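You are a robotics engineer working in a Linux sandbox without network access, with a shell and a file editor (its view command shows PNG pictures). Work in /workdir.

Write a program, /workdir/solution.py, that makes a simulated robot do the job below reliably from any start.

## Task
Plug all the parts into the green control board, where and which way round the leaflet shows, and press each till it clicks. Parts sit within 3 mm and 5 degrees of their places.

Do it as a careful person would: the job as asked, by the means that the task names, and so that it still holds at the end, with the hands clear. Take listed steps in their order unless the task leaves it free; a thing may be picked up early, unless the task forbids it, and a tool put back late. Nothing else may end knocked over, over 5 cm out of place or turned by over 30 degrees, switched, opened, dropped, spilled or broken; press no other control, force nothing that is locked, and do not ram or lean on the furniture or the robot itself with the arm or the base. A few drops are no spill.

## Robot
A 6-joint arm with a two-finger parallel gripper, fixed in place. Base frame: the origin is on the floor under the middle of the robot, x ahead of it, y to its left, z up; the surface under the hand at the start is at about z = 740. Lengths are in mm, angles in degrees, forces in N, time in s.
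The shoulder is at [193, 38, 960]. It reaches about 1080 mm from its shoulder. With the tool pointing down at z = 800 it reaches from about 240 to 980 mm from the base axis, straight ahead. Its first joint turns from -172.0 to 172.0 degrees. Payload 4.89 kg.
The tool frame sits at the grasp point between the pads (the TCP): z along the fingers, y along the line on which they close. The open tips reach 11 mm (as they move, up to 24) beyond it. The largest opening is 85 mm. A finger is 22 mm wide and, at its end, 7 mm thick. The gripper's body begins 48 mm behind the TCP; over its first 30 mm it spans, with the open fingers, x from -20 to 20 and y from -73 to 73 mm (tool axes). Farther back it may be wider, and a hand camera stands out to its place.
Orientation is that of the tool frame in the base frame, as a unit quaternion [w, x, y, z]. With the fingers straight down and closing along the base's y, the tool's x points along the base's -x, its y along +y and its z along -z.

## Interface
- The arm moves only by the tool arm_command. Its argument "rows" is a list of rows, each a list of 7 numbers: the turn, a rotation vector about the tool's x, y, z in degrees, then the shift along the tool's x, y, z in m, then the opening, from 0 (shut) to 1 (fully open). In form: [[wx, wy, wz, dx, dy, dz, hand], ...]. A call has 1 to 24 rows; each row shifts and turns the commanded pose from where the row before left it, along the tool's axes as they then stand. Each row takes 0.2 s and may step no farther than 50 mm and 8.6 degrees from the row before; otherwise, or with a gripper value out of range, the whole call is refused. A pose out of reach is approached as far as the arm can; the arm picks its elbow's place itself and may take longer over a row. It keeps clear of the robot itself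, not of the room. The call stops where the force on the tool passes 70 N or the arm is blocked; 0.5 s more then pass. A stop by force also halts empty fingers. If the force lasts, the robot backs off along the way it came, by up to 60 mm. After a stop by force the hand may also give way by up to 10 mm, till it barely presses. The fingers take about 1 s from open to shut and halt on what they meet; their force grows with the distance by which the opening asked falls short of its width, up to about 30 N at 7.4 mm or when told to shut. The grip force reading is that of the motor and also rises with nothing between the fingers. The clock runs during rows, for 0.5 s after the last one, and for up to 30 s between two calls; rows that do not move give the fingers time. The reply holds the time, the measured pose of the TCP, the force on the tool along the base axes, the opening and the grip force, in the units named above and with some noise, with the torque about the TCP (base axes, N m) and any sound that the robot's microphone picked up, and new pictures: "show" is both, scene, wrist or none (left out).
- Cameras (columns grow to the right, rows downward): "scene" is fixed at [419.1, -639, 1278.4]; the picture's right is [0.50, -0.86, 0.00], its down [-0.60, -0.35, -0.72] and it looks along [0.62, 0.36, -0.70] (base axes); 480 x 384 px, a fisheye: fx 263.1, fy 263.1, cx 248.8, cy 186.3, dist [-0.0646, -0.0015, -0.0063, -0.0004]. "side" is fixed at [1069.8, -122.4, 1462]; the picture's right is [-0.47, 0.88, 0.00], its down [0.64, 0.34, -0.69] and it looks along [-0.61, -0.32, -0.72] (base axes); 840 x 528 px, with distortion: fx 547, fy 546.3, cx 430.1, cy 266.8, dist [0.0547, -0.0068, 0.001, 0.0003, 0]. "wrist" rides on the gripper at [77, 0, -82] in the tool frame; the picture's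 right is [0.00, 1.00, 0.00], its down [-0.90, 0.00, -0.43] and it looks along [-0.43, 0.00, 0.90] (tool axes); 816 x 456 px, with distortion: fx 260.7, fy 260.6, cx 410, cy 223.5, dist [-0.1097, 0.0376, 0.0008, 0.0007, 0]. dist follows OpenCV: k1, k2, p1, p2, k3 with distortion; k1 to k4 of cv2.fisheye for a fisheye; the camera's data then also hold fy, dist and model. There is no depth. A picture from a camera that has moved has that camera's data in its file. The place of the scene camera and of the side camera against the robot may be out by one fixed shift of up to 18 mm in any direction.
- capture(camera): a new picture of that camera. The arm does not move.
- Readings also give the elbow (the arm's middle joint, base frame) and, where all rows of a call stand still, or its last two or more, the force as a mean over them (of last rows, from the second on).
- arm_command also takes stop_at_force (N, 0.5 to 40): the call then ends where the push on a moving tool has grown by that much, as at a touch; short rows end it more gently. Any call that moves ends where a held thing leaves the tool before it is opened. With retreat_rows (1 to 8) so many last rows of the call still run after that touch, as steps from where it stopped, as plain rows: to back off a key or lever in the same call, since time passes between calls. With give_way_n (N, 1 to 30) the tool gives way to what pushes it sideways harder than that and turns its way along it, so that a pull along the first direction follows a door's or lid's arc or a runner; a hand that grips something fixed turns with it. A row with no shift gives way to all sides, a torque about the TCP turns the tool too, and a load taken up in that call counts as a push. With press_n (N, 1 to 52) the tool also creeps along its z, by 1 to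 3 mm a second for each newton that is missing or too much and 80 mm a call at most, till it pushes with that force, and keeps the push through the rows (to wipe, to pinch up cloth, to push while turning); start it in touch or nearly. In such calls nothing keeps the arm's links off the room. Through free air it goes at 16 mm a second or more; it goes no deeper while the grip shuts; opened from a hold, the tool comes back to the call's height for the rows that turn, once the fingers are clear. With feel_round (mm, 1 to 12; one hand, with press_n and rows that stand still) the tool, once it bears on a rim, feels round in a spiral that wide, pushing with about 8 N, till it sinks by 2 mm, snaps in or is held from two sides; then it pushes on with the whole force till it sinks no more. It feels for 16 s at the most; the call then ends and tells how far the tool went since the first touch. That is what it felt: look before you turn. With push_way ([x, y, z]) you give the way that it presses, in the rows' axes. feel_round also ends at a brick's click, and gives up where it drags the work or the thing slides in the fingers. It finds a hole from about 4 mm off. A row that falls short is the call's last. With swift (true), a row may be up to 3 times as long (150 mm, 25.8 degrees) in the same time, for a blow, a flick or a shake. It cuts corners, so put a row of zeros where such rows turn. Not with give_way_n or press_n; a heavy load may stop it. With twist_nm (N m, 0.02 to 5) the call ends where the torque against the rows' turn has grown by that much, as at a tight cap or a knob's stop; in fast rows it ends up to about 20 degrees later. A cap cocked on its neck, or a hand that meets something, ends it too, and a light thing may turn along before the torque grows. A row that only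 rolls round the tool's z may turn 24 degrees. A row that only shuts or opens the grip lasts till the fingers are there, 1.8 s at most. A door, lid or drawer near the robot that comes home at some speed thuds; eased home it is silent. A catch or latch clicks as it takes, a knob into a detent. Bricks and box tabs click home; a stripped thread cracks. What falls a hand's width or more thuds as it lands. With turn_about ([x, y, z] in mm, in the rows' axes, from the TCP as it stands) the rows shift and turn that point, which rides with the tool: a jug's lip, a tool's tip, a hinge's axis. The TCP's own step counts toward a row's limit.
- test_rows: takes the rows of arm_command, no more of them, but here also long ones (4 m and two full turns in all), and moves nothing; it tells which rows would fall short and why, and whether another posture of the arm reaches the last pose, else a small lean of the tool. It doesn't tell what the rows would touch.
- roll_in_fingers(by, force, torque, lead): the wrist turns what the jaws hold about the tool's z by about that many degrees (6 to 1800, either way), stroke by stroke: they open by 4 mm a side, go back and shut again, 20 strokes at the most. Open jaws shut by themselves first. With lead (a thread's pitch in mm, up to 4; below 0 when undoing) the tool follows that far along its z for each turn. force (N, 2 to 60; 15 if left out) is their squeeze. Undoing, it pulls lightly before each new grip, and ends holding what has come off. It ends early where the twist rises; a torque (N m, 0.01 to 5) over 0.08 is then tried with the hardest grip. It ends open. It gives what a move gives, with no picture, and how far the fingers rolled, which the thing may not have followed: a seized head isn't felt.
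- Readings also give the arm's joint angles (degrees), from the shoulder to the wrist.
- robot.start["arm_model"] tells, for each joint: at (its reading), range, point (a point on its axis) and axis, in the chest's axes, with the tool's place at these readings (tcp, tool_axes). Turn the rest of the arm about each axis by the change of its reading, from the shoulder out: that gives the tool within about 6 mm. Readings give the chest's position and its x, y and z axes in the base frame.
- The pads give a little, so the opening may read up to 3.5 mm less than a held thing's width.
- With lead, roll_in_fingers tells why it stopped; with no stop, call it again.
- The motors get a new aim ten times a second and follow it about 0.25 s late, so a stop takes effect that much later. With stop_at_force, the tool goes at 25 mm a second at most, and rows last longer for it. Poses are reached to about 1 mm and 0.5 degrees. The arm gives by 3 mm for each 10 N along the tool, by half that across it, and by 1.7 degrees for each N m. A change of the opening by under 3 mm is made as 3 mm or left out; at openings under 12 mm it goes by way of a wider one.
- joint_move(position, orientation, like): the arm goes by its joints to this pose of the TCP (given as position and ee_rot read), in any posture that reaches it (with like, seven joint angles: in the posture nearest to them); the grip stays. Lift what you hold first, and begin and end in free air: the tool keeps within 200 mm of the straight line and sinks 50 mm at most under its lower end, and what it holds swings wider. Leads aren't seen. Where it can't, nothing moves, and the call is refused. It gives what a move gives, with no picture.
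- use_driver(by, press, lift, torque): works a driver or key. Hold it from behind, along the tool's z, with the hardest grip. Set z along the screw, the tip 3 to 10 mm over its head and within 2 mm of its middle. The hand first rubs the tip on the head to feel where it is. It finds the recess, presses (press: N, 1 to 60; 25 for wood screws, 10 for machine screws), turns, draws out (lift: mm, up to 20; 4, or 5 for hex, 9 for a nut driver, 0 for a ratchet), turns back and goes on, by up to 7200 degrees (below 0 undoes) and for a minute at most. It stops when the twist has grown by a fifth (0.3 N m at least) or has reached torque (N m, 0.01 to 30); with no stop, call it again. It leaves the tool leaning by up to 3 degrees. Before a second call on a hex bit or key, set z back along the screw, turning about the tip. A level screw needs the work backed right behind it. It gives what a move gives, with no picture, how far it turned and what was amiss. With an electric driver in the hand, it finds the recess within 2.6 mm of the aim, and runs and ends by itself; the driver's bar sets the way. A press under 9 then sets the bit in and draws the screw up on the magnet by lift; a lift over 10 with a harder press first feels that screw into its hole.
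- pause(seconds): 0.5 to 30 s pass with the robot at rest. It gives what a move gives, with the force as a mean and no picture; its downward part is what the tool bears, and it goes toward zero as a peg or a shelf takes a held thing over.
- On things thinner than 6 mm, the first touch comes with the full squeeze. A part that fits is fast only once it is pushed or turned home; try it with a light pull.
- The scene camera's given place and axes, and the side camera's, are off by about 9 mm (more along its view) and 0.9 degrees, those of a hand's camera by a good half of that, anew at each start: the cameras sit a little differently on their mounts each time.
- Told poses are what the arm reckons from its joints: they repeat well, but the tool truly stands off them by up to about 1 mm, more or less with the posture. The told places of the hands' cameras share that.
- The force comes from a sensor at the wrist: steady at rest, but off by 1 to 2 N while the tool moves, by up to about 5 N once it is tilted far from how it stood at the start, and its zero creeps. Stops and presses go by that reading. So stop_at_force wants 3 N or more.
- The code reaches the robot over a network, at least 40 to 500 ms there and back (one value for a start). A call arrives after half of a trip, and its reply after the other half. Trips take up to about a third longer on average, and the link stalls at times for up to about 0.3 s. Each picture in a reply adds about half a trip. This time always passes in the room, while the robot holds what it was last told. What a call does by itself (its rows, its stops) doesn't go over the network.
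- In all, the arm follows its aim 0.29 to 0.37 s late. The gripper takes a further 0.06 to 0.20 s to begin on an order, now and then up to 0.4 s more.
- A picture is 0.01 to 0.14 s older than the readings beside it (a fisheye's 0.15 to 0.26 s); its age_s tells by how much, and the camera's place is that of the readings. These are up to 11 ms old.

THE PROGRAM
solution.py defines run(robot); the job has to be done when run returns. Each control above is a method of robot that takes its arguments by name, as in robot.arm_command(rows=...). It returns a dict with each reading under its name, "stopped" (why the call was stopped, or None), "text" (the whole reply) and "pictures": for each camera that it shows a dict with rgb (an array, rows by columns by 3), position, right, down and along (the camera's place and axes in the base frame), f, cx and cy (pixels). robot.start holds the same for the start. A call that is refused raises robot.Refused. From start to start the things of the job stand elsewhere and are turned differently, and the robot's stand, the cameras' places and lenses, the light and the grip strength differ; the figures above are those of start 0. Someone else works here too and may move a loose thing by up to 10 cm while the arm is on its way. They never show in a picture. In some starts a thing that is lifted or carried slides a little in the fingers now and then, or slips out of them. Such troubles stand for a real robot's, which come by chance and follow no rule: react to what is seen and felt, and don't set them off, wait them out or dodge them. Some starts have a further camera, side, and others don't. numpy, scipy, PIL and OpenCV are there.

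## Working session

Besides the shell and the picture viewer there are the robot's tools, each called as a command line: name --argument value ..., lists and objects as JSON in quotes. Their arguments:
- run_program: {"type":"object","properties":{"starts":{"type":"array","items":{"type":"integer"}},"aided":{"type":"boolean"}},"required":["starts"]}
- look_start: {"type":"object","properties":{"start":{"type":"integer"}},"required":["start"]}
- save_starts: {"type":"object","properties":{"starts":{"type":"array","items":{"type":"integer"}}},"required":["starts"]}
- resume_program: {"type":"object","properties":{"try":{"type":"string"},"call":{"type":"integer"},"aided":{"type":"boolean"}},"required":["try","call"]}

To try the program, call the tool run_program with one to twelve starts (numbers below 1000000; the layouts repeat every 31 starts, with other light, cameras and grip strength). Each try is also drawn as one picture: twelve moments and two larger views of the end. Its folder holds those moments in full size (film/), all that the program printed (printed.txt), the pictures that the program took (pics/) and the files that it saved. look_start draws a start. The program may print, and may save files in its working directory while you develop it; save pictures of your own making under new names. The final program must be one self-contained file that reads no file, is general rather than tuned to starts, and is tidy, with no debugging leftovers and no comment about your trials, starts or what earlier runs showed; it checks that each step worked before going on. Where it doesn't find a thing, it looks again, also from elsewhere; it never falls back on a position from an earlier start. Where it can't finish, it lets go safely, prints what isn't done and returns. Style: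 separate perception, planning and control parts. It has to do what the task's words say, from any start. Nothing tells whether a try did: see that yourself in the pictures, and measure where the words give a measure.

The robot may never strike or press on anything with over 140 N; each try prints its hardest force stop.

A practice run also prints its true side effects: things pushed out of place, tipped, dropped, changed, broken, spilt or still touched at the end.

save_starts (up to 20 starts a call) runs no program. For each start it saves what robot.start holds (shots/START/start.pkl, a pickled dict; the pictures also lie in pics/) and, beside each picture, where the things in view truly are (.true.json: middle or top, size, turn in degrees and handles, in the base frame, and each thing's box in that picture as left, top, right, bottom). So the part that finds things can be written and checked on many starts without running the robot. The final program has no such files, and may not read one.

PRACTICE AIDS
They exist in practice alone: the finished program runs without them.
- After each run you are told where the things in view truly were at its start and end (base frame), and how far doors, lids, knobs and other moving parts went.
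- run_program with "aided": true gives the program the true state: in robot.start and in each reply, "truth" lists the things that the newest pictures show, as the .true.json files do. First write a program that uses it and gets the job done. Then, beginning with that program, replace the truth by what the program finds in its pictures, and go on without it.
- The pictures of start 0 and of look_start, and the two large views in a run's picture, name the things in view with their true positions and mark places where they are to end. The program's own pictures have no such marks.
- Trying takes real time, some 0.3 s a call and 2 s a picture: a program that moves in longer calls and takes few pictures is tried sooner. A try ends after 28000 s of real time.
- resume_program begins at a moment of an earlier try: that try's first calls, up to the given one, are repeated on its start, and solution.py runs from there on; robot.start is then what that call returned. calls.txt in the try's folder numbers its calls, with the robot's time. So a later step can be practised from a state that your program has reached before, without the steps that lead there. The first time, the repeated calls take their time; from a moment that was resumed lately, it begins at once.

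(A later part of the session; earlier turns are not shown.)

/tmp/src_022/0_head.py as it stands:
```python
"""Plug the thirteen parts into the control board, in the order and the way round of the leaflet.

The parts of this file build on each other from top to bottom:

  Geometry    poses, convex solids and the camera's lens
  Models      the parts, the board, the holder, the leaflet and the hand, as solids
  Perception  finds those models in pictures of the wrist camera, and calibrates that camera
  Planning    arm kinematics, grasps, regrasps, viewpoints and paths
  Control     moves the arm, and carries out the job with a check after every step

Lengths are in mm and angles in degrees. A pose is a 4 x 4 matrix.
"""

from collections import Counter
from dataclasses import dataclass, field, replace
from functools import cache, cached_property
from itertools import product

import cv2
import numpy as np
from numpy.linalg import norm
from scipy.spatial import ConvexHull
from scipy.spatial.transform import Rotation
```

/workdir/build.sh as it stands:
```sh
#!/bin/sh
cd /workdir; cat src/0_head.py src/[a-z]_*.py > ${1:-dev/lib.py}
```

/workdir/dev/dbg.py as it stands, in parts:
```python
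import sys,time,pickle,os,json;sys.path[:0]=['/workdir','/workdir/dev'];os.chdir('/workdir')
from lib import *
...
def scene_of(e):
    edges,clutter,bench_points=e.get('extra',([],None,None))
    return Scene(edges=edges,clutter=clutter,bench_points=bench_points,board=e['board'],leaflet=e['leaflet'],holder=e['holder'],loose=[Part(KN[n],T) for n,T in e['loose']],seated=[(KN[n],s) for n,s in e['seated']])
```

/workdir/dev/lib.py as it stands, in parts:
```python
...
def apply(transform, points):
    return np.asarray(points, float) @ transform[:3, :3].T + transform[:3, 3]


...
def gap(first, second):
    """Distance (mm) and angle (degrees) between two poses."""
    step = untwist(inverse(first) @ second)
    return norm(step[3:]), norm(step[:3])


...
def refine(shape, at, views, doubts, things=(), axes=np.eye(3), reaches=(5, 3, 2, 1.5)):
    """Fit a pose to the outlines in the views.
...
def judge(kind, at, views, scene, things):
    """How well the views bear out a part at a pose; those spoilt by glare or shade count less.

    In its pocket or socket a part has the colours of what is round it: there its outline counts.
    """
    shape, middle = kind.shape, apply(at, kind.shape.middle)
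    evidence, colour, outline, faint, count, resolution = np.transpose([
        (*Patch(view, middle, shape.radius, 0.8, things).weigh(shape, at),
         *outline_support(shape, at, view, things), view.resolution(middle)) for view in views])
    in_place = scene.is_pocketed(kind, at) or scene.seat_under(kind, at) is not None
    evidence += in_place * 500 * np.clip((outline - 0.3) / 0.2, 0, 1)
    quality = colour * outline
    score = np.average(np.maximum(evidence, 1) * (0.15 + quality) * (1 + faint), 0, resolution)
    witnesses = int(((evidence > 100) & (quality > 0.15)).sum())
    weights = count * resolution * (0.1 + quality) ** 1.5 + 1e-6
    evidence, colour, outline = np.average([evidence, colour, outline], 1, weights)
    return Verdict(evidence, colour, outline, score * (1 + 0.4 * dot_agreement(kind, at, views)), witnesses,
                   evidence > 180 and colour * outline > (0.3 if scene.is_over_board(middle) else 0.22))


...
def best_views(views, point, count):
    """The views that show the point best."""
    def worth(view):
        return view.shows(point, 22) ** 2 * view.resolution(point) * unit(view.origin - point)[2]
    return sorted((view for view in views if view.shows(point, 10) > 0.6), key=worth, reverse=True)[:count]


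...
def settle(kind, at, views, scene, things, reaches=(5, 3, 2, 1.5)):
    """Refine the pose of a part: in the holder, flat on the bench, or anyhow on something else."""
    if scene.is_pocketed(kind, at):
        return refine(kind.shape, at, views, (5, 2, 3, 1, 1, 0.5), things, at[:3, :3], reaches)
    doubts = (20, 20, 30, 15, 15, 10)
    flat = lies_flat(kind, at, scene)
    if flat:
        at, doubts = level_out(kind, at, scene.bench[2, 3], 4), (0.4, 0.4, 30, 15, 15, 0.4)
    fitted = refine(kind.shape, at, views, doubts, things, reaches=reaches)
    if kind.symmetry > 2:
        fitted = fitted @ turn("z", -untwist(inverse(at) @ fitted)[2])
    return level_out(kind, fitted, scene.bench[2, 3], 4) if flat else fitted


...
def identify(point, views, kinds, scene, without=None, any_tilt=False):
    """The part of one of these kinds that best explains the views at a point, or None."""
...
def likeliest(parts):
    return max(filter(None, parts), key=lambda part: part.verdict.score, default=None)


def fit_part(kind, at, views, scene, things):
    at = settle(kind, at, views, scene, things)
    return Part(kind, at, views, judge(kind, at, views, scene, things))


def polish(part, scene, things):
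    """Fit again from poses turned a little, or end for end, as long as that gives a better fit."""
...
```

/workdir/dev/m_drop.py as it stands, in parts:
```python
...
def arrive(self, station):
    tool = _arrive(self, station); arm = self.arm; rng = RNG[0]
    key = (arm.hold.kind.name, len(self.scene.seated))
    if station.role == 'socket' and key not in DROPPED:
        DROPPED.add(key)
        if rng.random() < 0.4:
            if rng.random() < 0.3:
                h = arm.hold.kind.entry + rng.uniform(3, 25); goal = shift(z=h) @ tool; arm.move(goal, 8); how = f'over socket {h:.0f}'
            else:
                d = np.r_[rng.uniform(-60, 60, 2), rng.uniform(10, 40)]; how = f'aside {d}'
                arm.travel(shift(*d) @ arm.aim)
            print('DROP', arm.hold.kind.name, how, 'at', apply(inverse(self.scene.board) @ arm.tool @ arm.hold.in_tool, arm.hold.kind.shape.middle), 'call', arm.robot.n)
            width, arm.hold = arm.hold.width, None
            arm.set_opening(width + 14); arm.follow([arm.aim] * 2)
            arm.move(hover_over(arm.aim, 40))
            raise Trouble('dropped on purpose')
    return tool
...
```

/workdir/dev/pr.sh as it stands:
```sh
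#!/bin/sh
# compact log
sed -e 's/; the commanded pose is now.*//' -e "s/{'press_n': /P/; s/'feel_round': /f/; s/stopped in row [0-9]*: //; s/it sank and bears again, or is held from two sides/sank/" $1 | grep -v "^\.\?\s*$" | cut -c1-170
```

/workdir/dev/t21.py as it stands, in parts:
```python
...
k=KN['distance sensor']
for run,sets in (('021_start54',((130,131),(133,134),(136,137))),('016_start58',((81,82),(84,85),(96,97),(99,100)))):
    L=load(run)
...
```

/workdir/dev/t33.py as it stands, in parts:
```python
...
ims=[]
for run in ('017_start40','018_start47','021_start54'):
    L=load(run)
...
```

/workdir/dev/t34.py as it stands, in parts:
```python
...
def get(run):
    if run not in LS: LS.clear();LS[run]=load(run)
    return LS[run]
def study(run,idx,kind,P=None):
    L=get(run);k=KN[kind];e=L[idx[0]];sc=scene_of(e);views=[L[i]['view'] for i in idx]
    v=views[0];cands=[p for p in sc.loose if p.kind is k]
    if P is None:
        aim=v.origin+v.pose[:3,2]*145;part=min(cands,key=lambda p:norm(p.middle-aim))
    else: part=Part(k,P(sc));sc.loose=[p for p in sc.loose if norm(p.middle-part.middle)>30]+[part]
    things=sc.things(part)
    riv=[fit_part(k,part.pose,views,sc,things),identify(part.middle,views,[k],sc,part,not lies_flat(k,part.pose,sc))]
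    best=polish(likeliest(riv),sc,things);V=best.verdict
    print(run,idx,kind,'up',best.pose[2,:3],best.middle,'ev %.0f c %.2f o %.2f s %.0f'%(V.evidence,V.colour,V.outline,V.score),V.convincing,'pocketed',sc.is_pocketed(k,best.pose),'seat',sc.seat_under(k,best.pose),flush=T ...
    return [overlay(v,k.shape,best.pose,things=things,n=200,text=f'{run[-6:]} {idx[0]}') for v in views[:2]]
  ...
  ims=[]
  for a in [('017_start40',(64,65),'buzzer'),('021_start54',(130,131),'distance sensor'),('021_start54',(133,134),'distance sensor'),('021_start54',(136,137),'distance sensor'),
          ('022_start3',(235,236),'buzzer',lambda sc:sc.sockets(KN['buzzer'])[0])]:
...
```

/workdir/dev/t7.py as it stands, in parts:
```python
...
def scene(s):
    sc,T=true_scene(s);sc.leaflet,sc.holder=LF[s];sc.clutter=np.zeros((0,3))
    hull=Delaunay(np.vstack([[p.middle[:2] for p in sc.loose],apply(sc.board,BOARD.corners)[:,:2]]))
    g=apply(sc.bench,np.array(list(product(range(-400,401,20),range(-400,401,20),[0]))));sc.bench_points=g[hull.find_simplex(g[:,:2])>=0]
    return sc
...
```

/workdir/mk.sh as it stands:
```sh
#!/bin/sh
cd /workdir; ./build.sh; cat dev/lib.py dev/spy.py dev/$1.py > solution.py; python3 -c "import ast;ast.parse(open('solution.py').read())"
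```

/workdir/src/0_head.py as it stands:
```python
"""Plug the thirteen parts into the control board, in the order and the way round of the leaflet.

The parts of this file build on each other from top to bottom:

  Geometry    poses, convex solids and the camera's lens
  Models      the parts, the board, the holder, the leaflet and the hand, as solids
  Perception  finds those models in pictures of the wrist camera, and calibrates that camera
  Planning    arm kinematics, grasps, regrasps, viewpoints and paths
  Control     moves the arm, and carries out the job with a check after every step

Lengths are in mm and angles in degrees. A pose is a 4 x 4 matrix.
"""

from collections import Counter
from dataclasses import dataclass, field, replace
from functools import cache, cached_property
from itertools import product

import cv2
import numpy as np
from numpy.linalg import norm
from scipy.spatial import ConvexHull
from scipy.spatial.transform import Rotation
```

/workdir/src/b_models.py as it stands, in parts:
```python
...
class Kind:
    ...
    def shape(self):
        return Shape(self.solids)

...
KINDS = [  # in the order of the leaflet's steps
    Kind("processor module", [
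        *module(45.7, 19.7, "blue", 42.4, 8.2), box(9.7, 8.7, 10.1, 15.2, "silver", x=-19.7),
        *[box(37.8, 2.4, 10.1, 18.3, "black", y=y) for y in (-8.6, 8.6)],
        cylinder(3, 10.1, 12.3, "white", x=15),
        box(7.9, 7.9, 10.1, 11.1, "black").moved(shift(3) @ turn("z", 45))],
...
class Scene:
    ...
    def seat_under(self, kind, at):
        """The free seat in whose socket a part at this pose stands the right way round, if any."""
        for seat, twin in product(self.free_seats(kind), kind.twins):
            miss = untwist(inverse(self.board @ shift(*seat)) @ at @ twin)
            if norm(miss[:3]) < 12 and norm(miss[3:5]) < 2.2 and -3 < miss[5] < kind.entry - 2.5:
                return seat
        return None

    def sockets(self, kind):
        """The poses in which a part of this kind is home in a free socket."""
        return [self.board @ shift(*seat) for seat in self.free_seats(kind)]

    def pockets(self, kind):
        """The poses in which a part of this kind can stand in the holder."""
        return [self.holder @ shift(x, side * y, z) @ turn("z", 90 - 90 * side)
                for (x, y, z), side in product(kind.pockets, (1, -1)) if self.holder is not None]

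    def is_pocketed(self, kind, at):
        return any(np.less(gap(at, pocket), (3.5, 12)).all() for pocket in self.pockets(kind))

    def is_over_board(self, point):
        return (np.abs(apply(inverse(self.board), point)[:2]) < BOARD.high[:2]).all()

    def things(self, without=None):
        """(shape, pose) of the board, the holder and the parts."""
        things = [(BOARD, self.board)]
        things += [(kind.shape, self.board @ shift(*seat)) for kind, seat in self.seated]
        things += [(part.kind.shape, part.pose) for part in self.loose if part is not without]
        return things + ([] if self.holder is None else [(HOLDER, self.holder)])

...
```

View /workdir/pics/m.png

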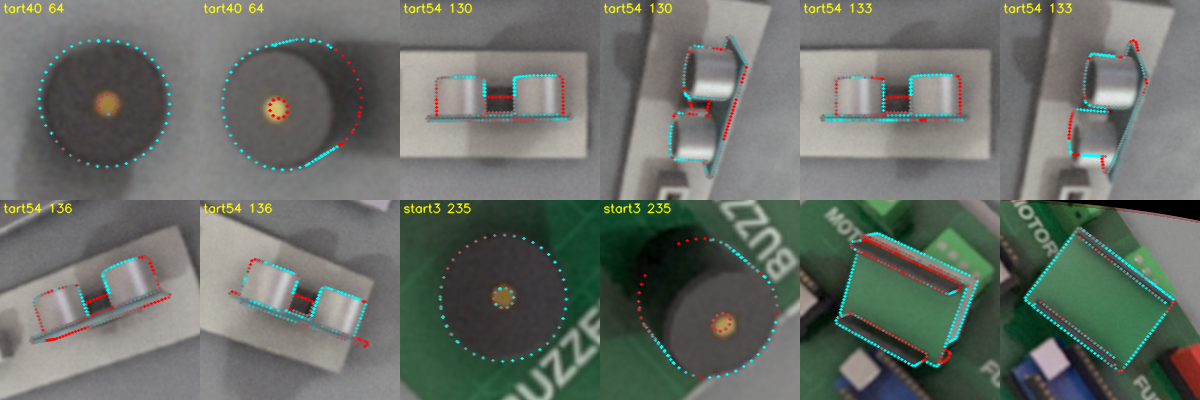

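```bash
cd /workdir && grep -n "is_pocketed" src/*.py dev/t34.py | cut -c1-150; python3 - <<'EOF'
import sys; sys.path.insert(0,'/workdir/dev'); from sub import sub
sub('b','''    def is_pocketed(self, kind, at):
        return any(np.less(gap(at, pocket), (3.5, 12)).all() for pocket in self.pockets(kind))
''','''    def pocket_under(self, kind, at):
        """The one of those poses that is close to this pose, if any."""
        near = (pocket for pocket in self.pockets(kind) if np.less(gap(at, pocket), (4.5, 15)).all())
        return next(near, None)
''')
sub('c','in_place = scene.is_pocketed(kind, at) or scene.seat_under(kind, at) is not None','in_place = scene.pocket_under(kind, at) is not None or scene.seat_under(kind, at) is not None')
sub('c','''    if scene.is_pocketed(kind, at):
        return refine(kind.shape, at, views, (5, 2, 3, 1, 1, 0.5), things, at[:3, :3], reaches)
''','''    pocket = scene.pocket_under(kind, at)
    if pocket is not None:
        return refine(kind.shape, pocket, views, (5, 2, 3, 1, 1, 0.5), things, pocket[:3, :3], reaches)
''')
EOF
./build.sh; sed -i 's/sc.is_pocketed(k,best.pose)/sc.pocket_under(k,best.pose) is not None/' dev/t34.py
cat > dev/t35.py <<'EOF'
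from t34 import *
for a in [('021_start54',(130,131),'distance sensor'),('021_start54',(133,134),'distance sensor'),('021_start54',(136,137),'distance sensor'),('016_start58',(81,82),'distance sensor')]: study(*a)
# empty sockets and pockets, from the calibration views
for run in ('021_start53','021_start55','018_start47','017_start42','016_start33'):
    L=get(run);e=[e for e in L if e['who'][-2]=='study'][0];sc=scene_of(e);views=[x['view'] for x in L[:L.index(e)]] if False else [x['view'] for x in L[:14]]
    out=[]
    for k in KINDS:
        for at in sc.sockets(k)+sc.pockets(k)[:1]:
            mid=apply(at,k.shape.middle);vs=best_views(views,mid,2)
            if not vs: continue
            th=sc.things();p=polish(likeliest([fit_part(k,at,vs,sc,th),identify(mid,vs,[k],sc,None,True)]),sc,th);V=p.verdict
            out.append('%s%s %.0f/%.2f/%.2f%s'%(k.name[:3],'' if sc.is_over_board(mid) else 'P',V.evidence,V.colour,V.outline,' ***' if V.convincing else ''))
    print(run,' | '.join(out),flush=True)
EOF
python3 dev/t35.py
```

```text
src/b_models.py:261:    def is_pocketed(self, kind, at):
src/c_perception.py:548:    in_place = scene.is_pocketed(kind, at) or scene.seat_under(kind, at) is not None
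src/c_perception.py:698:    if scene.is_pocketed(kind, at):
dev/t34.py:15:    print(run,idx,kind,'up',best.pose[2,:3],best.middle,'ev %.0f c %.2f o %.2f s %.0f'%(V.evidence,V.colour,V.outline,V.score),V.convinc
021_start54 (130, 131) distance sensor up [-0.02  0.03  1.  ] [ 662.35 -407.43  759.14] ev 461 c 0.66 o 0.68 s 369 True pocketed True seat None
021_start54 (133, 134) distance sensor up [0.   0.04 1.  ] [ 662.52 -407.26  759.07] ev 487 c 0.68 o 0.66 s 370 True pocketed True seat None
021_start54 (136, 137) distance sensor up [-0.01 -0.01  1.  ] [ 662.45 -407.71  759.31] ev 430 c 0.66 o 0.57 s 337 True pocketed True seat None
016_start58 (81, 82) distance sensor up [-0.    0.05  1.  ] [ 711.96 -357.46  758.84] ev 662 c 0.67 o 0.78 s 633 True pocketed True seat None
021_start53 pro -2233/0.25/0.38 | mot -1323/0.17/0.20 | mot -1116/0.19/0.20 | rad -523/0.45/0.47 | rel -1058/0.04/0.34 | rel -1032/0.15/0.39 | ter -359/0.29/0.23 | ter -165/0.37/0.29 | terP -1304/0.06/0.30 | bla -457/0.00/0.38 | blaP -305/0.00/0.53 | dis -2747/0.26/0.16 | buz -398/0.31/0.39 | dis -1103/0.12/0.23 | disP -853/0.62/0.43 | spe -1180/0.00/0.11
021_start55 pro -1927/0.28/0.48 | mot -1167/0.20/0.20 | mot -982/0.33/0.16 | rad -620/0.47/0.37 | rel -912/0.00/0.31 | rel -1406/0.09/0.36 | ter -369/0.50/0.32 | ter -205/0.24/0.27 | terP -1490/0.04/0.14 | bla -570/0.02/0.31 | blaP -530/0.00/0.34 | dis -2540/0.27/0.13 | buz -209/0.44/0.31 | dis -1737/0.09/0.22 | disP -1124/0.62/0.25 | spe -1353/0.00/0.12
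018_start47 pro -2003/0.26/0.37 | mot -1293/0.17/0.18 | mot -912/0.31/0.21 | rad -589/0.45/0.31 | rel -931/0.00/0.22 | rel -883/0.05/0.29 | ter -420/0.50/0.26 | ter -313/0.23/0.24 | terP -1572/0.05/0.19 | bla -632/0.02/0.23 | blaP -598/0.00/0.38 | dis -2432/0.30/0.18 | buz -279/0.32/0.39 | dis -1712/0.11/0.22 | disP -1715/0.36/0.34 | spe -1324/0.00/0.08
017_start42 pro -1365/0.35/0.41 | mot -1365/0.11/0.13 | mot -951/0.18/0.33 | rad -974/0.46/0.29 | rel -889/0.05/0.30 | rel -998/0.06/0.31 | ter -253/0.37/0.25 | ter -86/0.35/0.30 | terP -1371/0.05/0.18 | bla -618/0.06/0.25 | blaP -235/0.00/0.47 | dis -2787/0.21/0.12 | buz -390/0.32/0.46 | dis -1756/0.12/0.32 | disP -1660/0.50/0.35 | spe -1181/0.00/0.08
016_start33 pro -2409/0.20/0.31 | mot -818/0.26/0.18 | mot -1176/0.16/0.18 | rad -469/0.42/0.47 | rel -755/0.05/0.36 | rel -891/0.03/0.36 | ter -97/0.30/0.30 | ter -178/0.33/0.36 | terP -1649/0.05/0.25 | bla -656/0.04/0.33 | blaP -92/0.00/0.66 | dis -2423/0.22/0.17 | buz -406/0.35/0.31 | dis -1309/0.07/0.25 | disP -606/0.61/0.68 | spe -900/0.00/0.07
```

```bash
cd /workdir && sed -i 's/            width, arm.hold = arm.hold.width, None$/            width, arm.hold, arm.slipped_at = arm.hold.width, None, arm.tool[:3, 3]/' dev/m_drop.py && grep -n slipped dev/m_drop.py; while pgrep -f t7.py >/dev/null && [ $SECONDS -lt 560 ]; do sleep 5; done; sed 's/([0-9.,]*)//g' /tmp/t7.txt | tail -n +6
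```

```text
21:            width, arm.hold, arm.slipped_at = arm.hold.width, None, arm.tool[:3, 3]
5 proc:yH 0>H 0 moto:yH 0>H 0 moto:yH 0>H 0 radi:xH 1>L 0[bench]xH65>L25[bench]yH 0>H 0 rela:zH 5>H 5[bench]xH55>L35 rela:xH55>L35 term:xH45>L45 term:xH50>L40 blad:xH55>L35 disp:xH20>H20 buzz:xL10>L10 dist:xH60>L30 spee:xL 0>L 0 55
6 proc:yL 0>L 0 moto:yH 0>H 0 moto:yH 0>H 0 radi:xH 1>L 0[bench]xH65>L25[bench]yH 0>H 0 rela:xL40>H50 rela:xH50>L40 term:xH60>L30 term:xH45>L45 blad:xH 0>H 0[bench]xH60>L30 disp:yH 5>H 5 buzz:xL10>L10 dist:xL30>H60[pocket]yH 0>H 0 spee:xL 0>L 0 62
7 proc:xL10>L10 moto:yH 0>H 0 moto:yL 0>L 0 radi:xL 9>L10[bench]xH65>L25 rela:xH45>L45 rela:xH55>L35 term:zL10>L10[bench]xH61>L30 term:xH55>L35 blad:xH45>L45 disp:xH 0>H 0 buzz:xL 0>L 0 dist:xH45>L45 spee:xL 0>L 0 30
8 proc:yL 5>L 5 moto:yL 0>L 0 moto:yL 0>L 0 radi:xL26>H65[bench]yL10>L10 rela:xH60>L30 rela:xH45>L45 term:xH65>L25 term:xL40>H50 blad:xL45>H45 disp:xH 0>H 0 buzz:xL10>L10 dist:xL45>H45 spee:xL 0>L 0 19
9 proc:yL 0>L 0 moto:yL 0>L 0 moto:yH 0>H 0 radi:xL26>H65[bench]yH 0>H 0 rela:xH35>L55 rela:xH55>L35 term:xH65>L25 term:xH65>L25 blad:xH55>L35 disp:xH 0>H 0 buzz:xL 0>L 0 dist:xL40>H50 spee:xL 0>L 0 23
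10 proc:yL15>L15 moto:yH 0>H 0 moto:yH 0>H 0 radi:xH 1>L 0[bench]xH65>L25 rela:xL40>H50 rela:xH45>L45 term:xL 0>H 1[bench]xH61>L30 term:zL20>L20[bench]xH66>L25 blad:xL 0>L 0[bench]xH65>L25 disp:xL 5>L 5 buzz:xL 0>L 0 dist:xH50>L40 spee:xL 0>L 0 74
11 proc:yH 5>H 5 moto:yH 0>H 0 moto:yH 0>H 0 radi:xL26>H65[bench]yH10>H10 rela:xL40>H50 rela:xH60>L30 term:zL 5>L 5[bench]xH61>L30 term:xL40>H50 blad:xL 0>L 0[bench]xH65>L25 disp:xL15>L15 buzz:xL10>L10 dist:xL30>H60[pocket]yL 0>L 0 spee:xL 0>L 0 59
12 proc:yH 0>H 0 moto:yH 0>H 0 moto:yL 0>L 0 radi:xH 1>L 0[bench]xH65>L25 rela:xL30>H60 rela:xH45>L45 term:xH50>L40 term:xL40>H50 blad:xH45>L45 disp:xH 0>H 0 buzz:xL 0>L 0 dist:xL40>H50 spee:xL 0>L 0 31
13 proc:yH 0>H 0 moto:yH 0>H 0 moto:yH 0>H 0 radi:xH56>L35[bench]yH 0>H 0 rela:xH55>L35 rela:xH50>L40 term:xH55>L35 term:xH55>L35 blad:xL 0>L 0[bench]xH65>L25 disp:xH 0>H 0 buzz:xL10>L10 dist:xH60>L30 spee:xL 0>L 0 26
14 proc:yL10>L10 moto:yH 0>H 0 moto:yH 0>H 0 radi:xL26>H65[bench]yH 5>H 5 rela:xH55>L35 rela:zH 0>H 0[bench]xH55>L35 term:xL15>L14[bench]xH66>L25 term:xH60>L30 blad:xL45>H45 disp:yH35>H35[bench]xH 0>H 0 buzz:xL20>L20 dist:xH60>L30 spee:xL 0>L 0 86
```

```bash
cd /workdir && ./mk.sh m_drop && free -m && rm -rf /tmp/src_023 && cp -r src /tmp/src_023
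```

```text
               total        used        free      shared  buff/cache   available
Mem:            3984         640        2921          13         657        3344
Swap:              0           0           0
```

run_program --starts '[0,1,2,3,5,8]'

```text
start 0: the program ran to its end; ended at 2064 s after 873 calls; force stops 0; side effects: none; picture: runs/023_start0/film.png
truly, at the start (base frame, mm): carrier board middle [656.0, -517.0, 759.0], turned -173.0 degrees; processor module middle [451.0, -514.0, 749.0], turned 1.0 degrees; motor driver middle [385.0, -300.0, 751.0], turned 58.0 degrees; motor driver middle [448.0, -558.0, 751.0], turned 5.0 degrees; radio module middle [632.0, -294.0, 749.0], turned -60.0 degrees; relay middle [499.0, -564.0, 748.0], turned -149.0 degrees; relay middle [455.0, -349.0, 748.0], turned -121.0 degrees; terminal block middle [425.0, -420.0, 746.0], turned -64.0 degrees; terminal block middle [829.0, -357.0, 746.0], turned -14.0 degrees; blade fuse middle [481.0, -425.0, 743.0], turned 94.0 degrees; display module middle [845.0, -512.0, 749.0], turned 103.0 degrees; buzzer middle [428.0, -298.0, 749.0], turned 80.0 degrees; distance sensor middle [790.0, -291.0, 747.0], turned -137.0 degrees; speed knob middle [462.0, -608.0, 748.0], turned -5.0 degrees; yellow plug middle [180.0, -366.0, 766.0], turned 0.0 degrees; blue plug middle [180.0, -406.0, 766.0], turned 0.0 degrees
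truly, at the end (base frame, mm): carrier board middle [656.0, -516.0, 759.0], turned -173.0 degrees; processor module middle [670.0, -514.0, 767.0], turned -173.0 degrees; motor driver middle [616.0, -521.0, 768.0], turned -173.0 degrees; motor driver middle [578.0, -526.0, 768.0], turned -173.0 degrees; radio module middle [729.0, -507.0, 771.0], turned -173.0 degrees; relay middle [620.0, -569.0, 769.0], turned 8.0 degrees; relay middle [584.0, -574.0, 769.0], turned 8.0 degrees; terminal block middle [737.0, -555.0, 768.0], turned 7.0 degrees; terminal block middle [1069.0, -633.0, 751.0], turned -174.0 degrees; blade fuse middle [481.0, -425.0, 743.0], turned 94.0 degrees; display module middle [845.0, -512.0, 749.0], turned 103.0 degrees; buzzer middle [428.0, -298.0, 749.0], turned 80.0 degrees; distance sensor middle [790.0, -291.0, 747.0], turned -137.0 degrees; speed knob middle [410.0, -583.0, 748.0], turned -3.0 degrees; parts holder middle [640.0, -356.0, 748.0], turned -180.0 degrees; yellow lead middle [283.0, -346.0, 748.0]
                                                                                                                                                                                                                                                                                                                                                                                                                                                                                                                                                                                                                                                                                                                                                                                                                                                                                                                                                                                                                                                                                                                                                                                                                                                                                                                                                                                              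                                                                                                                                                                                                                                                                                                                                                                                                                                                                                                                                                                                                                                                                                                                                                                                                                                                                                                                                                                                                                                                                                                                                                                           
mem MB 569
cpu 428
DONE 7

start 1: the program ran to its end; ended at 2050 s after 841 calls; force stops 0; side effects: none; picture: runs/023_start1/film.png
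truly, at the start (base frame, mm): carrier board middle [600.0, -492.0, 759.0], turned -179.0 degrees; processor module middle [768.0, -605.0, 749.0], turned -46.0 degrees; motor driver middle [418.0, -616.0, 751.0], turned 49.0 degrees; motor driver middle [451.0, -423.0, 751.0], turned -32.0 degrees; radio module middle [747.0, -305.0, 749.0], turned 104.0 degrees; relay middle [699.0, -615.0, 748.0], turned 177.0 degrees; relay middle [391.0, -427.0, 748.0], turned -79.0 degrees; terminal block middle [790.0, -457.0, 746.0], turned -144.0 degrees; terminal block middle [373.0, -366.0, 746.0], turned 162.0 degrees; blade fuse middle [561.0, -307.0, 743.0], turned 81.0 degrees; display module middle [778.0, -395.0, 749.0], turned 180.0 degrees; buzzer middle [515.0, -288.0, 749.0], turned -6.0 degrees; distance sensor middle [628.0, -336.0, 749.0], turned 49.0 degrees; speed knob middle [426.0, -566.0, 748.0], turned -103.0 degrees; parts holder middle [581.0, -369.0, 748.0], turned -180.0 degrees; yellow lead middle [233.0, -346.0, 748.0]
truly, at the end (base frame, mm): carrier board middle [599.0, -491.0, 759.0], turned -178.0 degrees; processor module middle [614.0, -491.0, 767.0], turned -178.0 degrees; motor driver middle [559.0, -492.0, 768.0], turned -178.0 degrees; motor driver middle [521.0, -493.0, 768.0], turned -178.0 degrees; radio module middle [673.0, -489.0, 771.0], turned -178.0 degrees; relay middle [523.0, -541.0, 769.0], turned 1.0 degrees; relay middle [559.0, -540.0, 769.0], turned 2.0 degrees; terminal block middle [637.0, -538.0, 768.0], turned 2.0 degrees; terminal block middle [677.0, -537.0, 768.0], turned 2.0 degrees; blade fuse middle [598.0, -539.0, 767.0], turned 2.0 degrees; display module middle [626.0, -446.0, 767.0], turned -178.0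 degrees; buzzer middle [676.0, -443.0, 766.0], turned -21.0 degrees; distance sensor middle [528.0, -448.0, 772.0], turned -178.0 degrees; speed knob middle [576.0, -446.0, 774.0], turned -29.0 degrees; control board leaflet middle [598.0, -768.0, 873.0], turned 177.0 degrees; parts holder middle [581.0, -368.0, 748.0], turned -179.0 degrees
                                                                                                                                                                                                                                                                                                                                                                                                                                                                                                                                                                                                                                                                                                                                                                                                                                                                                                                                                                                                                                                                                                                                                                                                                                                                                                                                                                                                                                                                                                                                                                                                                                                                                                                                                                                                                                                                                                                                                                                                                                                                                                                                       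                                                                                                                                                                                                                                                                                                                                                                                                                                 
mem MB 495
cpu 528
DONE 13

start 2: the program ran to its end; ended at 2667 s after 1118 calls; force stops 0; side effects: none; picture: runs/023_start2/film.png
truly, at the start (base frame, mm): carrier board middle [605.0, 308.0, 759.0], turned -45.0 degrees; processor module middle [331.0, 334.0, 749.0], turned -6.0 degrees; motor driver middle [661.0, 418.0, 751.0], turned 99.0 degrees; motor driver middle [731.0, 204.0, 751.0], turned -36.0 degrees; radio module middle [461.0, 408.0, 749.0], turned -175.0 degrees; relay middle [621.0, 95.0, 748.0], turned 152.0 degrees; relay middle [698.0, 94.0, 748.0], turned -130.0 degrees; terminal block middle [367.0, 237.0, 746.0], turned -121.0 degrees; terminal block middle [505.0, 462.0, 746.0], turned 143.0 degrees; blade fuse middle [561.0, 506.0, 743.0], turned -128.0 degrees; display module middle [383.0, 390.0, 749.0], turned -36.0 degrees; buzzer middle [429.0, 359.0, 749.0], turned 145.0 degrees; distance sensor middle [566.0, 181.0, 749.0], turned -15.0 degrees; speed knob middle [585.0, 38.0, 748.0], turned -48.0 degrees; lithium cell middle [177.0, 610.0, 757.0], turned -45.0 degrees; lithium cell middle [216.0, 648.0, 757.0], turned -45.0 degrees
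truly, at the end (base frame, mm): carrier board middle [605.0, 308.0, 759.0], turned -45.0 degrees; processor module middle [594.0, 318.0, 767.0], turned -45.0 degrees; motor driver middle [633.0, 279.0, 768.0], turned -45.0 degrees; motor driver middle [660.0, 253.0, 768.0], turned -45.0 degrees; radio module middle [552.0, 360.0, 771.0], turned -45.0 degrees; relay middle [694.0, 287.0, 769.0], turned 135.0 degrees; relay middle [668.0, 312.0, 769.0], turned 136.0 degrees; terminal block middle [613.0, 367.0, 768.0], turned 135.0 degrees; terminal block middle [585.0, 395.0, 768.0], turned 136.0 degrees; blade fuse middle [641.0, 340.0, 767.0], turned 135.0 degrees; display module middle [554.0, 296.0, 767.0], turned -45.0 degrees; buzzer middle [517.0, 330.0, 766.0], turned 103.0 degrees; distance sensor middle [622.0, 226.0, 772.0], turned -44.0 degrees; speed knob middle [588.0, 260.0, 774.0], turned 154.0 degrees; control board leaflet middle [828.0, 479.0, 873.0], turned -35.0 degrees; parts holder middle [485.0, 223.0, 748.0], turned -50.0 degrees
                                                                                                                                                                                                                                                                                                                                                                                                                                                                                                                                                                                                                                                                                                                                                                                                                                                                                                                                                                                                                                                                                                                                                                                                                                                                                                                                                                              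                                                                                                                                                                                                                                                                                                                                                                                                                                                                                                                                                                                                                                                                                                                                                                                                                                                                                                                                                                                                                                                                                                                                                                                          
mem MB 593
cpu 761
DONE 13

start 3: the program ran to its end; ended at 1860 s after 840 calls; force stops 0; side effects: none; picture: runs/023_start3/film.png
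truly, at the start (base frame, mm): carrier board middle [446.0, 640.0, 759.0], turned -90.0 degrees; processor module middle [445.0, 841.0, 749.0], turned 35.0 degrees; motor driver middle [397.0, 786.0, 751.0], turned -161.0 degrees; motor driver middle [309.0, 443.0, 751.0], turned 6.0 degrees; radio module middle [294.0, 785.0, 749.0], turned -139.0 degrees; relay middle [228.0, 608.0, 748.0], turned 87.0 degrees; relay middle [221.0, 654.0, 748.0], turned -172.0 degrees; terminal block middle [272.0, 500.0, 746.0], turned 22.0 degrees; terminal block middle [245.0, 725.0, 746.0], turned 116.0 degrees; blade fuse middle [286.0, 849.0, 743.0], turned 138.0 degrees; display module middle [225.0, 814.0, 749.0], turned 161.0 degrees; buzzer middle [492.0, 788.0, 749.0], turned -89.0 degrees; distance sensor middle [422.0, 475.0, 747.0], turned 97.0 degrees; speed knob middle [506.0, 465.0, 748.0], turned -26.0 degrees; parts holder middle [306.0, 640.0, 748.0], turned -90.0 degrees; blue lead middle [376.0, 282.0, 748.0]
truly, at the end (base frame, mm): carrier board middle [446.0, 639.0, 759.0], turned -90.0 degrees; processor module middle [446.0, 654.0, 767.0], turned -90.0 degrees; motor driver middle [446.0, 561.0, 768.0], turned -89.0 degrees; motor driver middle [446.0, 599.0, 768.0], turned -90.0 degrees; radio module middle [446.0, 713.0, 771.0], turned -90.0 degrees; relay middle [494.0, 561.0, 769.0], turned 90.0 degrees; relay middle [494.0, 597.0, 769.0], turned 90.0 degrees; terminal block middle [494.0, 675.0, 768.0], turned 90.0 degrees; terminal block middle [494.0, 715.0, 768.0], turned 90.0 degrees; blade fuse middle [494.0, 636.0, 767.0], turned 90.0 degrees; display module middle [402.0, 667.0, 767.0], turned -90.0 degrees; buzzer middle [400.0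, 717.0, 770.0], turned -178.0 degrees; distance sensor middle [422.0, 475.0, 747.0], turned 97.0 degrees; speed knob middle [506.0, 465.0, 748.0], turned -26.0 degrees; parts holder middle [306.0, 640.0, 748.0], turned -90.0 degrees; control board leaflet middle [676.0, 632.0, 873.0], turned -93.0 degrees
                                                                                                                                                                                                                                                                                                                                                                                                                                                                                                                                                                                                                                                                                                                                                                                                                                                                                                                                                                                                                                                                                                                                                                                                                                                                                                                                                                                                                                                                                                                                                                                                                                                                                                                                                                                                                                                                                                                                                                                                                                                                                                                                                                            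                                                                                                                                                                                                                                                                                                                                                                                            
mem MB 547
cpu 417
DONE 10

start 5: the program ran to its end; ended at 1715 s after 697 calls; force stops 0; side effects: none; picture: runs/023_start5/film.png
truly, at the start (base frame, mm): carrier board middle [690.0, -534.0, 759.0], turned -179.0 degrees; processor module middle [717.0, -344.0, 749.0], turned 23.0 degrees; motor driver middle [443.0, -380.0, 751.0], turned -146.0 degrees; motor driver middle [642.0, -355.0, 751.0], turned -176.0 degrees; radio module middle [837.0, -404.0, 749.0], turned 84.0 degrees; relay middle [505.0, -691.0, 748.0], turned 39.0 degrees; relay middle [821.0, -348.0, 748.0], turned -98.0 degrees; terminal block middle [504.0, -523.0, 746.0], turned 59.0 degrees; terminal block middle [489.0, -347.0, 746.0], turned 53.0 degrees; blade fuse middle [899.0, -395.0, 743.0], turned -94.0 degrees; display module middle [845.0, -564.0, 749.0], turned 96.0 degrees; buzzer middle [855.0, -467.0, 749.0], turned -131.0 degrees; distance sensor middle [537.0, -407.0, 747.0], turned 120.0 degrees; speed knob middle [562.0, -653.0, 748.0], turned 16.0 degrees; blue plug middle [230.0, -496.0, 766.0], turned 0.0 degrees; blue plug middle [230.0, -456.0, 766.0], turned 0.0 degrees
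truly, at the end (base frame, mm): carrier board middle [689.0, -534.0, 759.0], turned -180.0 degrees; processor module middle [704.0, -534.0, 767.0], turned -179.0 degrees; motor driver middle [611.0, -535.0, 768.0], turned -180.0 degrees; motor driver middle [649.0, -534.0, 768.0], turned -180.0 degrees; radio module middle [763.0, -533.0, 771.0], turned -179.0 degrees; relay middle [647.0, -582.0, 769.0], turned 1.0 degrees; relay middle [611.0, -583.0, 769.0], turned 1.0 degrees; terminal block middle [725.0, -582.0, 768.0], turned 1.0 degrees; terminal block middle [765.0, -581.0, 768.0], turned -179.0 degrees; blade fuse middle [715.0, -728.0, 749.0], turned -88.0 degrees; display module middle [845.0, -564.0, 749.0], turned 96.0 degrees; buzzer middle [855.0, -467.0, 749.0], turned -131.0 degrees; distance sensor middle [537.0, -407.0, 747.0], turned 120.0 degrees; speed knob middle [562.0, -653.0, 748.0], turned 16.0 degrees; control board leaflet middle [672.0, -826.0, 873.0], turned -179.0 degrees; parts holder middle [690.0, -406.0, 748.0], turned -180.0 degrees
                                                                                                                                                                                                                                                                                                                                                                                                                                                                                                                                                                                                                                                                                                                                                                                                                                                                                                                                                                                                                                                                                                                                                                                                                                                                                                                                                             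                                                                                                                                                                                                                                                                                                                                                                                                                                                                                                                                                                                                                                                                                                                                                                                                                                                                                                                                                                                                                                                                                                                                                                                                            
mem MB 514
cpu 405
DONE 8

start 8: the program ran to its end; ended at 563 s after 265 calls; force stops 0; side effects: none; picture: runs/023_start8/film.png
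truly, at the start (base frame, mm): carrier board middle [778.0, -482.0, 759.0], turned 176.0 degrees; processor module middle [726.0, -302.0, 749.0], turned 177.0 degrees; motor driver middle [572.0, -345.0, 751.0], turned -47.0 degrees; motor driver middle [590.0, -301.0, 751.0], turned -23.0 degrees; radio module middle [933.0, -401.0, 749.0], turned -75.0 degrees; relay middle [605.0, -517.0, 748.0], turned 170.0 degrees; relay middle [512.0, -545.0, 748.0], turned -113.0 degrees; terminal block middle [509.0, -361.0, 746.0], turned 68.0 degrees; terminal block middle [955.0, -293.0, 746.0], turned -120.0 degrees; blade fuse middle [579.0, -402.0, 743.0], turned -167.0 degrees; display module middle [897.0, -334.0, 749.0], turned 173.0 degrees; buzzer middle [717.0, -626.0, 749.0], turned 115.0 degrees; distance sensor middle [825.0, -277.0, 747.0], turned -133.0 degrees; speed knob middle [498.0, -476.0, 748.0], turned 95.0 degrees
truly, at the end (base frame, mm): carrier board middle [777.0, -482.0, 759.0], turned 176.0 degrees; processor module middle [792.0, -483.0, 767.0], turned 176.0 degrees; motor driver middle [700.0, -476.0, 768.0], turned 176.0 degrees; motor driver middle [738.0, -479.0, 768.0], turned 176.0 degrees; radio module middle [1068.0, -413.0, 749.0], turned -38.0 degrees; relay middle [605.0, -517.0, 748.0], turned 170.0 degrees; relay middle [512.0, -545.0, 748.0], turned -113.0 degrees; terminal block middle [509.0, -361.0, 746.0], turned 68.0 degrees; terminal block middle [955.0, -293.0, 746.0], turned -120.0 degrees; blade fuse middle [579.0, -402.0, 743.0], turned -167.0 degrees; display module middle [897.0, -334.0, 749.0], turned 173.0 degrees; buzzer middle [717.0, -626.0, 749.0], turned 115.0 degrees; distance sensor middle [825.0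, -277.0, 747.0], turned -133.0 degrees; speed knob middle [498.0, -476.0, 748.0], turned 95.0 degrees; parts holder middle [740.0, -356.0, 748.0], turned -180.0 degrees; control board leaflet middle [713.0, -776.0, 873.0], turned 174.0 degrees
                                                                                                                                                                                                                                                                                                                                                                                                                                                                                                                                                                                                                                                                                                                                                                                                                                                                                                                                                                                                                                                                                                                                                                                                                                                                                                                                                                                                                                                                                                                                                                                                                                                                                                                                                                                                                                                                                                                                                                                                                                                                                                                                                                                                                                           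                                                                                                                                                                                                                                                                                                                              
mem MB 436
cpu 137
DONE 3
```

```bash
cd /workdir && for s in 0 8; do echo "######## $s"; dev/pr.sh runs/023_start$s/printed.txt | tac | awk '{print} /^==/{exit}' | tac | head -75 | cut -c1-150; done
```

```text
######## 0
== terminal block call 461 t 1022.4 loose 5 cpu 212
  v118 board [-0.03 -0.04 -0.19  0.  ] 11
  v150 study terminal block [ev -127 c 0.35 o 0.23 q 0.08 s 0] up [-0.08 -0.06  0.99] moved 6.65 0.00
  v152 study terminal block [ev -1011 c 0.07 o 0.32 q 0.02 s 0] up [ 0.   -0.07  1.  ] moved 0.99 0.00
  v154 study terminal block [ev -1159 c 0.07 o 0.33 q 0.02 s 0] up [0.   0.06 1.  ] moved 1.12 0.00
  v155 board [ 0.   -0.02 -0.08  0.  ] 8
  v187 study terminal block [ev -141 c 0.33 o 0.22 q 0.07 s 0] up [ 0.28 -0.05  0.96] moved 6.19 0.00
  v189 study terminal block [ev -1057 c 0.07 o 0.28 q 0.02 s 0] up [0. 0. 1.] moved 0.63 0.00
  v191 study terminal block [ev -948 c 0.07 o 0.28 q 0.02 s 0] up [0.01 0.01 1.  ] moved 0.71 0.00
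  v193 study blade fuse [ev 1034 c 0.78 o 0.89 q 0.70 s 1474] up [0. 1. 0.] moved 0.58 0.00
  v195 study display module [ev 2614 c 0.70 o 0.76 q 0.53 s 2396] up [0. 0. 1.] moved 0.42 0.00
  v197 study distance sensor [ev 3948 c 0.79 o 0.85 q 0.67 s 4468] up [ 0.  1. -0.] moved 0.15 0.00
  v199 study buzzer [ev 823 c 0.78 o 0.85 q 0.66 s 1258] up [-0. -0.  1.] moved 10.48 0.89
  v201 study speed knob [ev 1462 c 0.80 o 0.88 q 0.71 s 2376] up [ 0. -0.  1.] moved 0.45 0.90
  v202 board [-0.01  0.01  0.02  0.  ] 9
  v234 study terminal block [ev -33 c 0.37 o 0.19 q 0.07 s 2] up [0.19 0.11 0.98] moved 12.43 0.00
  v236 study terminal block [ev -1263 c 0.06 o 0.28 q 0.02 s 0] up [ 0.   -0.04  1.  ] moved 0.47 0.00
  v238 study terminal block [ev -964 c 0.07 o 0.38 q 0.03 s 0] up [-0.    0.05  1.  ] moved 1.61 0.00
  v239 board [0.03 0.19 0.1  0.  ] 8
  v271 study terminal block [ev -132 c 0.38 o 0.28 q 0.11 s 0] up [ 0.31 -0.04  0.95] moved 6.65 0.00
  v273 study terminal block [ev -1069 c 0.07 o 0.31 q 0.02 s 0] up [-0.13 -0.12  0.98] moved 2.08 0.00
  v275 study terminal block [ev -1090 c 0.07 o 0.35 q 0.02 s 0] up [-0.01  0.08  1.  ] moved 1.18 0.00
  v276 board [-0.01 -0.16 -0.1   0.  ] 7
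  v308 study terminal block [ev -138 c 0.36 o 0.28 q 0.10 s 0] up [-0.27 -0.04  0.96] moved 5.00 0.00
  v310 study terminal block [ev -1014 c 0.07 o 0.33 q 0.02 s 0] up [ 0.   -0.06  1.  ] moved 0.90 0.00
  v312 study terminal block [ev -1147 c 0.07 o 0.32 q 0.02 s 0] up [ 0.   -0.06  1.  ] moved 0.81 0.00
terminal block: it wasn't found
GAVE UP
mem MB 569
cpu 428
DONE 7
######## 8
== radio module call 204 t 454.7 loose 10 cpu 117
  v47 study radio module [ev 1864 c 0.80 o 0.70 q 0.55 s 1833] up [0. 1. 0.] moved 0.38 0.00
  v47 plan radio module bench [29.7] [1.56] [2.39] lean 25.00 then 65.00 tips 0.60
  v48 confirm [-0.    0.1  -0.    0.11  0.   -0.2 ] [ev 1307 c 0.63 o 0.63 q 0.39 s 995]
  v48 touch 0.60 None
  v48 grip 30.00 29.70 [0.2, -1.0, 0.7] [ 0.09 -0.04  0.11  0.16  0.55 -0.12]
  v50 in hand 0.00 [0. 0. 0.] 0.6084546 down [-0.91 -0.    0.42]
  v50 set down bench 1.00
  v52 study radio module [ev 1182 c 0.59 o 0.64 q 0.38 s 857] up [0. 0. 1.] moved 1.12 0.00
  v52 plan radio module socket [17.8] [0.5] [0.27] lean 10.00 then 10.00 tips 8.69
  v53 confirm [-0.    0.   -0.02 -1.27  0.12  0.  ] [ev 826 c 0.39 o 0.56 q 0.21 s 422]
  v53 touch 8.69 None
  v53 grip 17.70 17.80 [-0.5, -0.4, 0.9] [ 0.18 -0.27 -0.36 -0.34 -0.08 -0.47]
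  v55 in hand 0.00 [0. 0. 0.] 0.7870336 down [ 0.18 -0.01  0.98]
  v55 board [-0.11  0.22  0.03  0.  ] 7
DROP radio module aside [36.35 19.87 28.11] at [-108.66  -22.4    76.61] call 251
radio module: dropped on purpose
radio module: there is no free way for the arm
radio module: there is no free way for the arm
radio module: there is no free way for the arm
radio module: there is no free way for the arm
radio module: there is no free way for the arm
radio module: there is no free way for the arm
radio module: there is no free way for the arm
radio module: there is no free way for the arm
radio module: there is no free way for the arm
radio module: there is no free way for the arm
GAVE UP
mem MB 436
cpu 137
DONE 3
```

```bash
cd /workdir && for s in 3 5; do echo "######## $s"; dev/pr.sh runs/023_start$s/printed.txt | tac | awk '{print} /^==/{exit}' | tac | head -60 | cut -c1-150; done; sed 's/([0-9.,]*)//g' /tmp/t7.txt | tail -n +16 | grep -c .; grep -c "FAIL\|!R" /tmp/t7.txt
```

```text
######## 3
== buzzer call 514 t 1040.0 loose 3 cpu 207
  v108 study buzzer [ev 1242 c 0.84 o 0.73 q 0.61 s 1812] up [0. 0. 1.] moved 14.55 0.89
  v108 plan buzzer socket [18.72] [1.11] [0.55] lean 0.00 then 0.00 tips 6.94
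  v109 confirm [-0.  -0.  -0.  -0.1 -0.4  0. ] [ev 1341 c 0.87 o 0.73 q 0.63 s 1942]
  v109 touch 6.94 None
  v109 grip 18.90 18.72 [0.9, 0.5, 0.6] [ 0.06 -0.1  -0.08 -0.07 -0.41  0.16]
  v111 in hand 0.00 [0. 0. 0.] 0.51039004 down [0. 0. 1.]
  v111 board [ 0.02 -0.37  0.86  0.  ] 6
DROP buzzer over socket 27 at [-78.6  -44.61  35.95] call 533
buzzer: dropped on purpose
  v112 board [ 0.01  0.1  -0.28  0.  ] 11
  v113 found buzzer [398.75 717.64 768.33] [ev 479 c 0.75 o 0.43 q 0.32 s 202]
  v115 study buzzer [ev -12 c 0.82 o 0.59 q 0.48 s 64] up [ 0.21 -0.44 -0.87] moved 16.56 0.90
  v116 board [ 0.09 -0.17  0.2   0.  ] 5
  v148 study buzzer [ev 61 c 0.77 o 0.61 q 0.47 s 56] up [ 0.08  0.31 -0.95] moved 23.77 0.01
  v149 study buzzer [ev 404 c 0.74 o 0.48 q 0.36 s 148] up [-0.08  0.17  0.98] moved 2.47 -0.93
  v150 study buzzer [ev 87 c 0.75 o 0.62 q 0.46 s 89] up [-0.17  0.09 -0.98] moved 21.74 0.92
  v152 study speed knob [ev 1374 c 0.78 o 0.83 q 0.64 s 2023] up [-0.  0.  1.] moved 0.45 0.90
  v154 study distance sensor [ev 3833 c 0.81 o 0.85 q 0.68 s 4636] up [ 0.  1. -0.] moved 0.97 0.00
  v155 board [ 0.03 -0.4  -0.14  0.  ] 3
  v187 study buzzer [ev 71 c 0.80 o 0.52 q 0.42 s 69] up [0.02 0.29 0.96] moved 2.58 0.00
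  v188 study buzzer [ev 135 c 0.82 o 0.68 q 0.56 s 183] up [0.13 0.8  0.59] moved 10.16 0.88
  v189 board [-0.01  0.52  0.14  0.  ] 2
  v221 study buzzer [ev 65 c 0.84 o 0.50 q 0.42 s 73] up [-0.13  0.92  0.36] moved 9.92 0.67
  v222 board [-0.06 -0.16  0.18  0.  ] 4
  v254 study buzzer [ev 57 c 0.78 o 0.55 q 0.43 s 62] up [0.05 0.81 0.59] moved 9.16 0.81
buzzer: it wasn't found
GAVE UP
mem MB 547
cpu 417
DONE 10
######## 5
== blade fuse call 608 t 1501.7 loose 6 cpu 367
  v164 study blade fuse [ev 1097 c 0.77 o 0.81 q 0.62 s 1315] up [-0.  1.  0.] moved 1.34 0.00
  v164 plan blade fuse socket [18.8] [4.54] [2.68] lean 55.00 then 35.00 tips 0.60
  v165 confirm [-0.    0.41  0.   -0.05  0.   -0.59] [ev 1059 c 0.76 o 0.75 q 0.57 s 1257]
  v165 touch 0.60 None
  v165 grip 18.70 18.80 [-1.9, -0.7, -0.7] [ 0.08 -0.08  0.01  0.8  -0.63 -0.25]
  v167 in hand 0.00 [0.06 0.   2.95] 0.6764649 down [ 0.58 -0.    0.82]
  v167 board [ 0.   -0.1  -0.06  0.  ] 5
DROP blade fuse aside [  3.96 -10.44  23.63] at [ 0.02 60.16 66.68] call 630
blade fuse: dropped on purpose
  v168 board [-0.04 -0.04  0.17  0.  ] 11
  v170 found blade fuse [ 708.52 -728.52  750.08] [ev 710 c 0.66 o 0.76 q 0.50 s 582]
  v172 study blade fuse [ev 780 c 0.74 o 0.79 q 0.58 s 780] up [0.86 0.5  0.01] moved 26.11 0.00
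blade fuse: there is no way to grasp it
  v174 study blade fuse [ev 810 c 0.73 o 0.77 q 0.56 s 855] up [0.86 0.51 0.  ] moved 0.37 0.00
blade fuse: there is no way to grasp it
  v176 study blade fuse [ev 790 c 0.70 o 0.74 q 0.51 s 827] up [ 0.86  0.51 -0.02] moved 0.41 0.00
blade fuse: there is no way to grasp it
  v178 study blade fuse [ev 807 c 0.73 o 0.78 q 0.56 s 867] up [ 0.86  0.51 -0.  ] moved 0.14 0.00
blade fuse: there is no way to grasp it
  v180 study blade fuse [ev 751 c 0.68 o 0.73 q 0.50 s 744] up [ 0.86  0.51 -0.03] moved 0.78 0.00
blade fuse: there is no way to grasp it
  v182 study blade fuse [ev 777 c 0.69 o 0.74 q 0.51 s 798] up [ 0.86  0.51 -0.02] moved 0.68 0.00
blade fuse: there is no way to grasp it
  v184 study blade fuse [ev 815 c 0.74 o 0.77 q 0.57 s 891] up [ 0.86  0.5  -0.01] moved 0.47 0.00
blade fuse: there is no way to grasp it
  v186 study blade fuse [ev 801 c 0.72 o 0.77 q 0.56 s 841] up [ 0.86  0.51 -0.  ] moved 0.03 0.00
blade fuse: there is no way to grasp it
  v188 study blade fuse [ev 766 c 0.69 o 0.70 q 0.49 s 745] up [ 0.86  0.51 -0.03] moved 0.77 0.00
blade fuse: there is no way to grasp it
  v190 study blade fuse [ev 754 c 0.68 o 0.76 q 0.52 s 786] up [ 0.86  0.51 -0.01] moved 0.10 0.00
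blade fuse: there is no way to grasp it
  v192 study blade fuse [ev 796 c 0.73 o 0.80 q 0.58 s 859] up [ 0.86  0.51 -0.  ] moved 0.66 0.00
blade fuse: there is no way to grasp it
GAVE UP
mem MB 514
cpu 405
DONE 8
16
0
```

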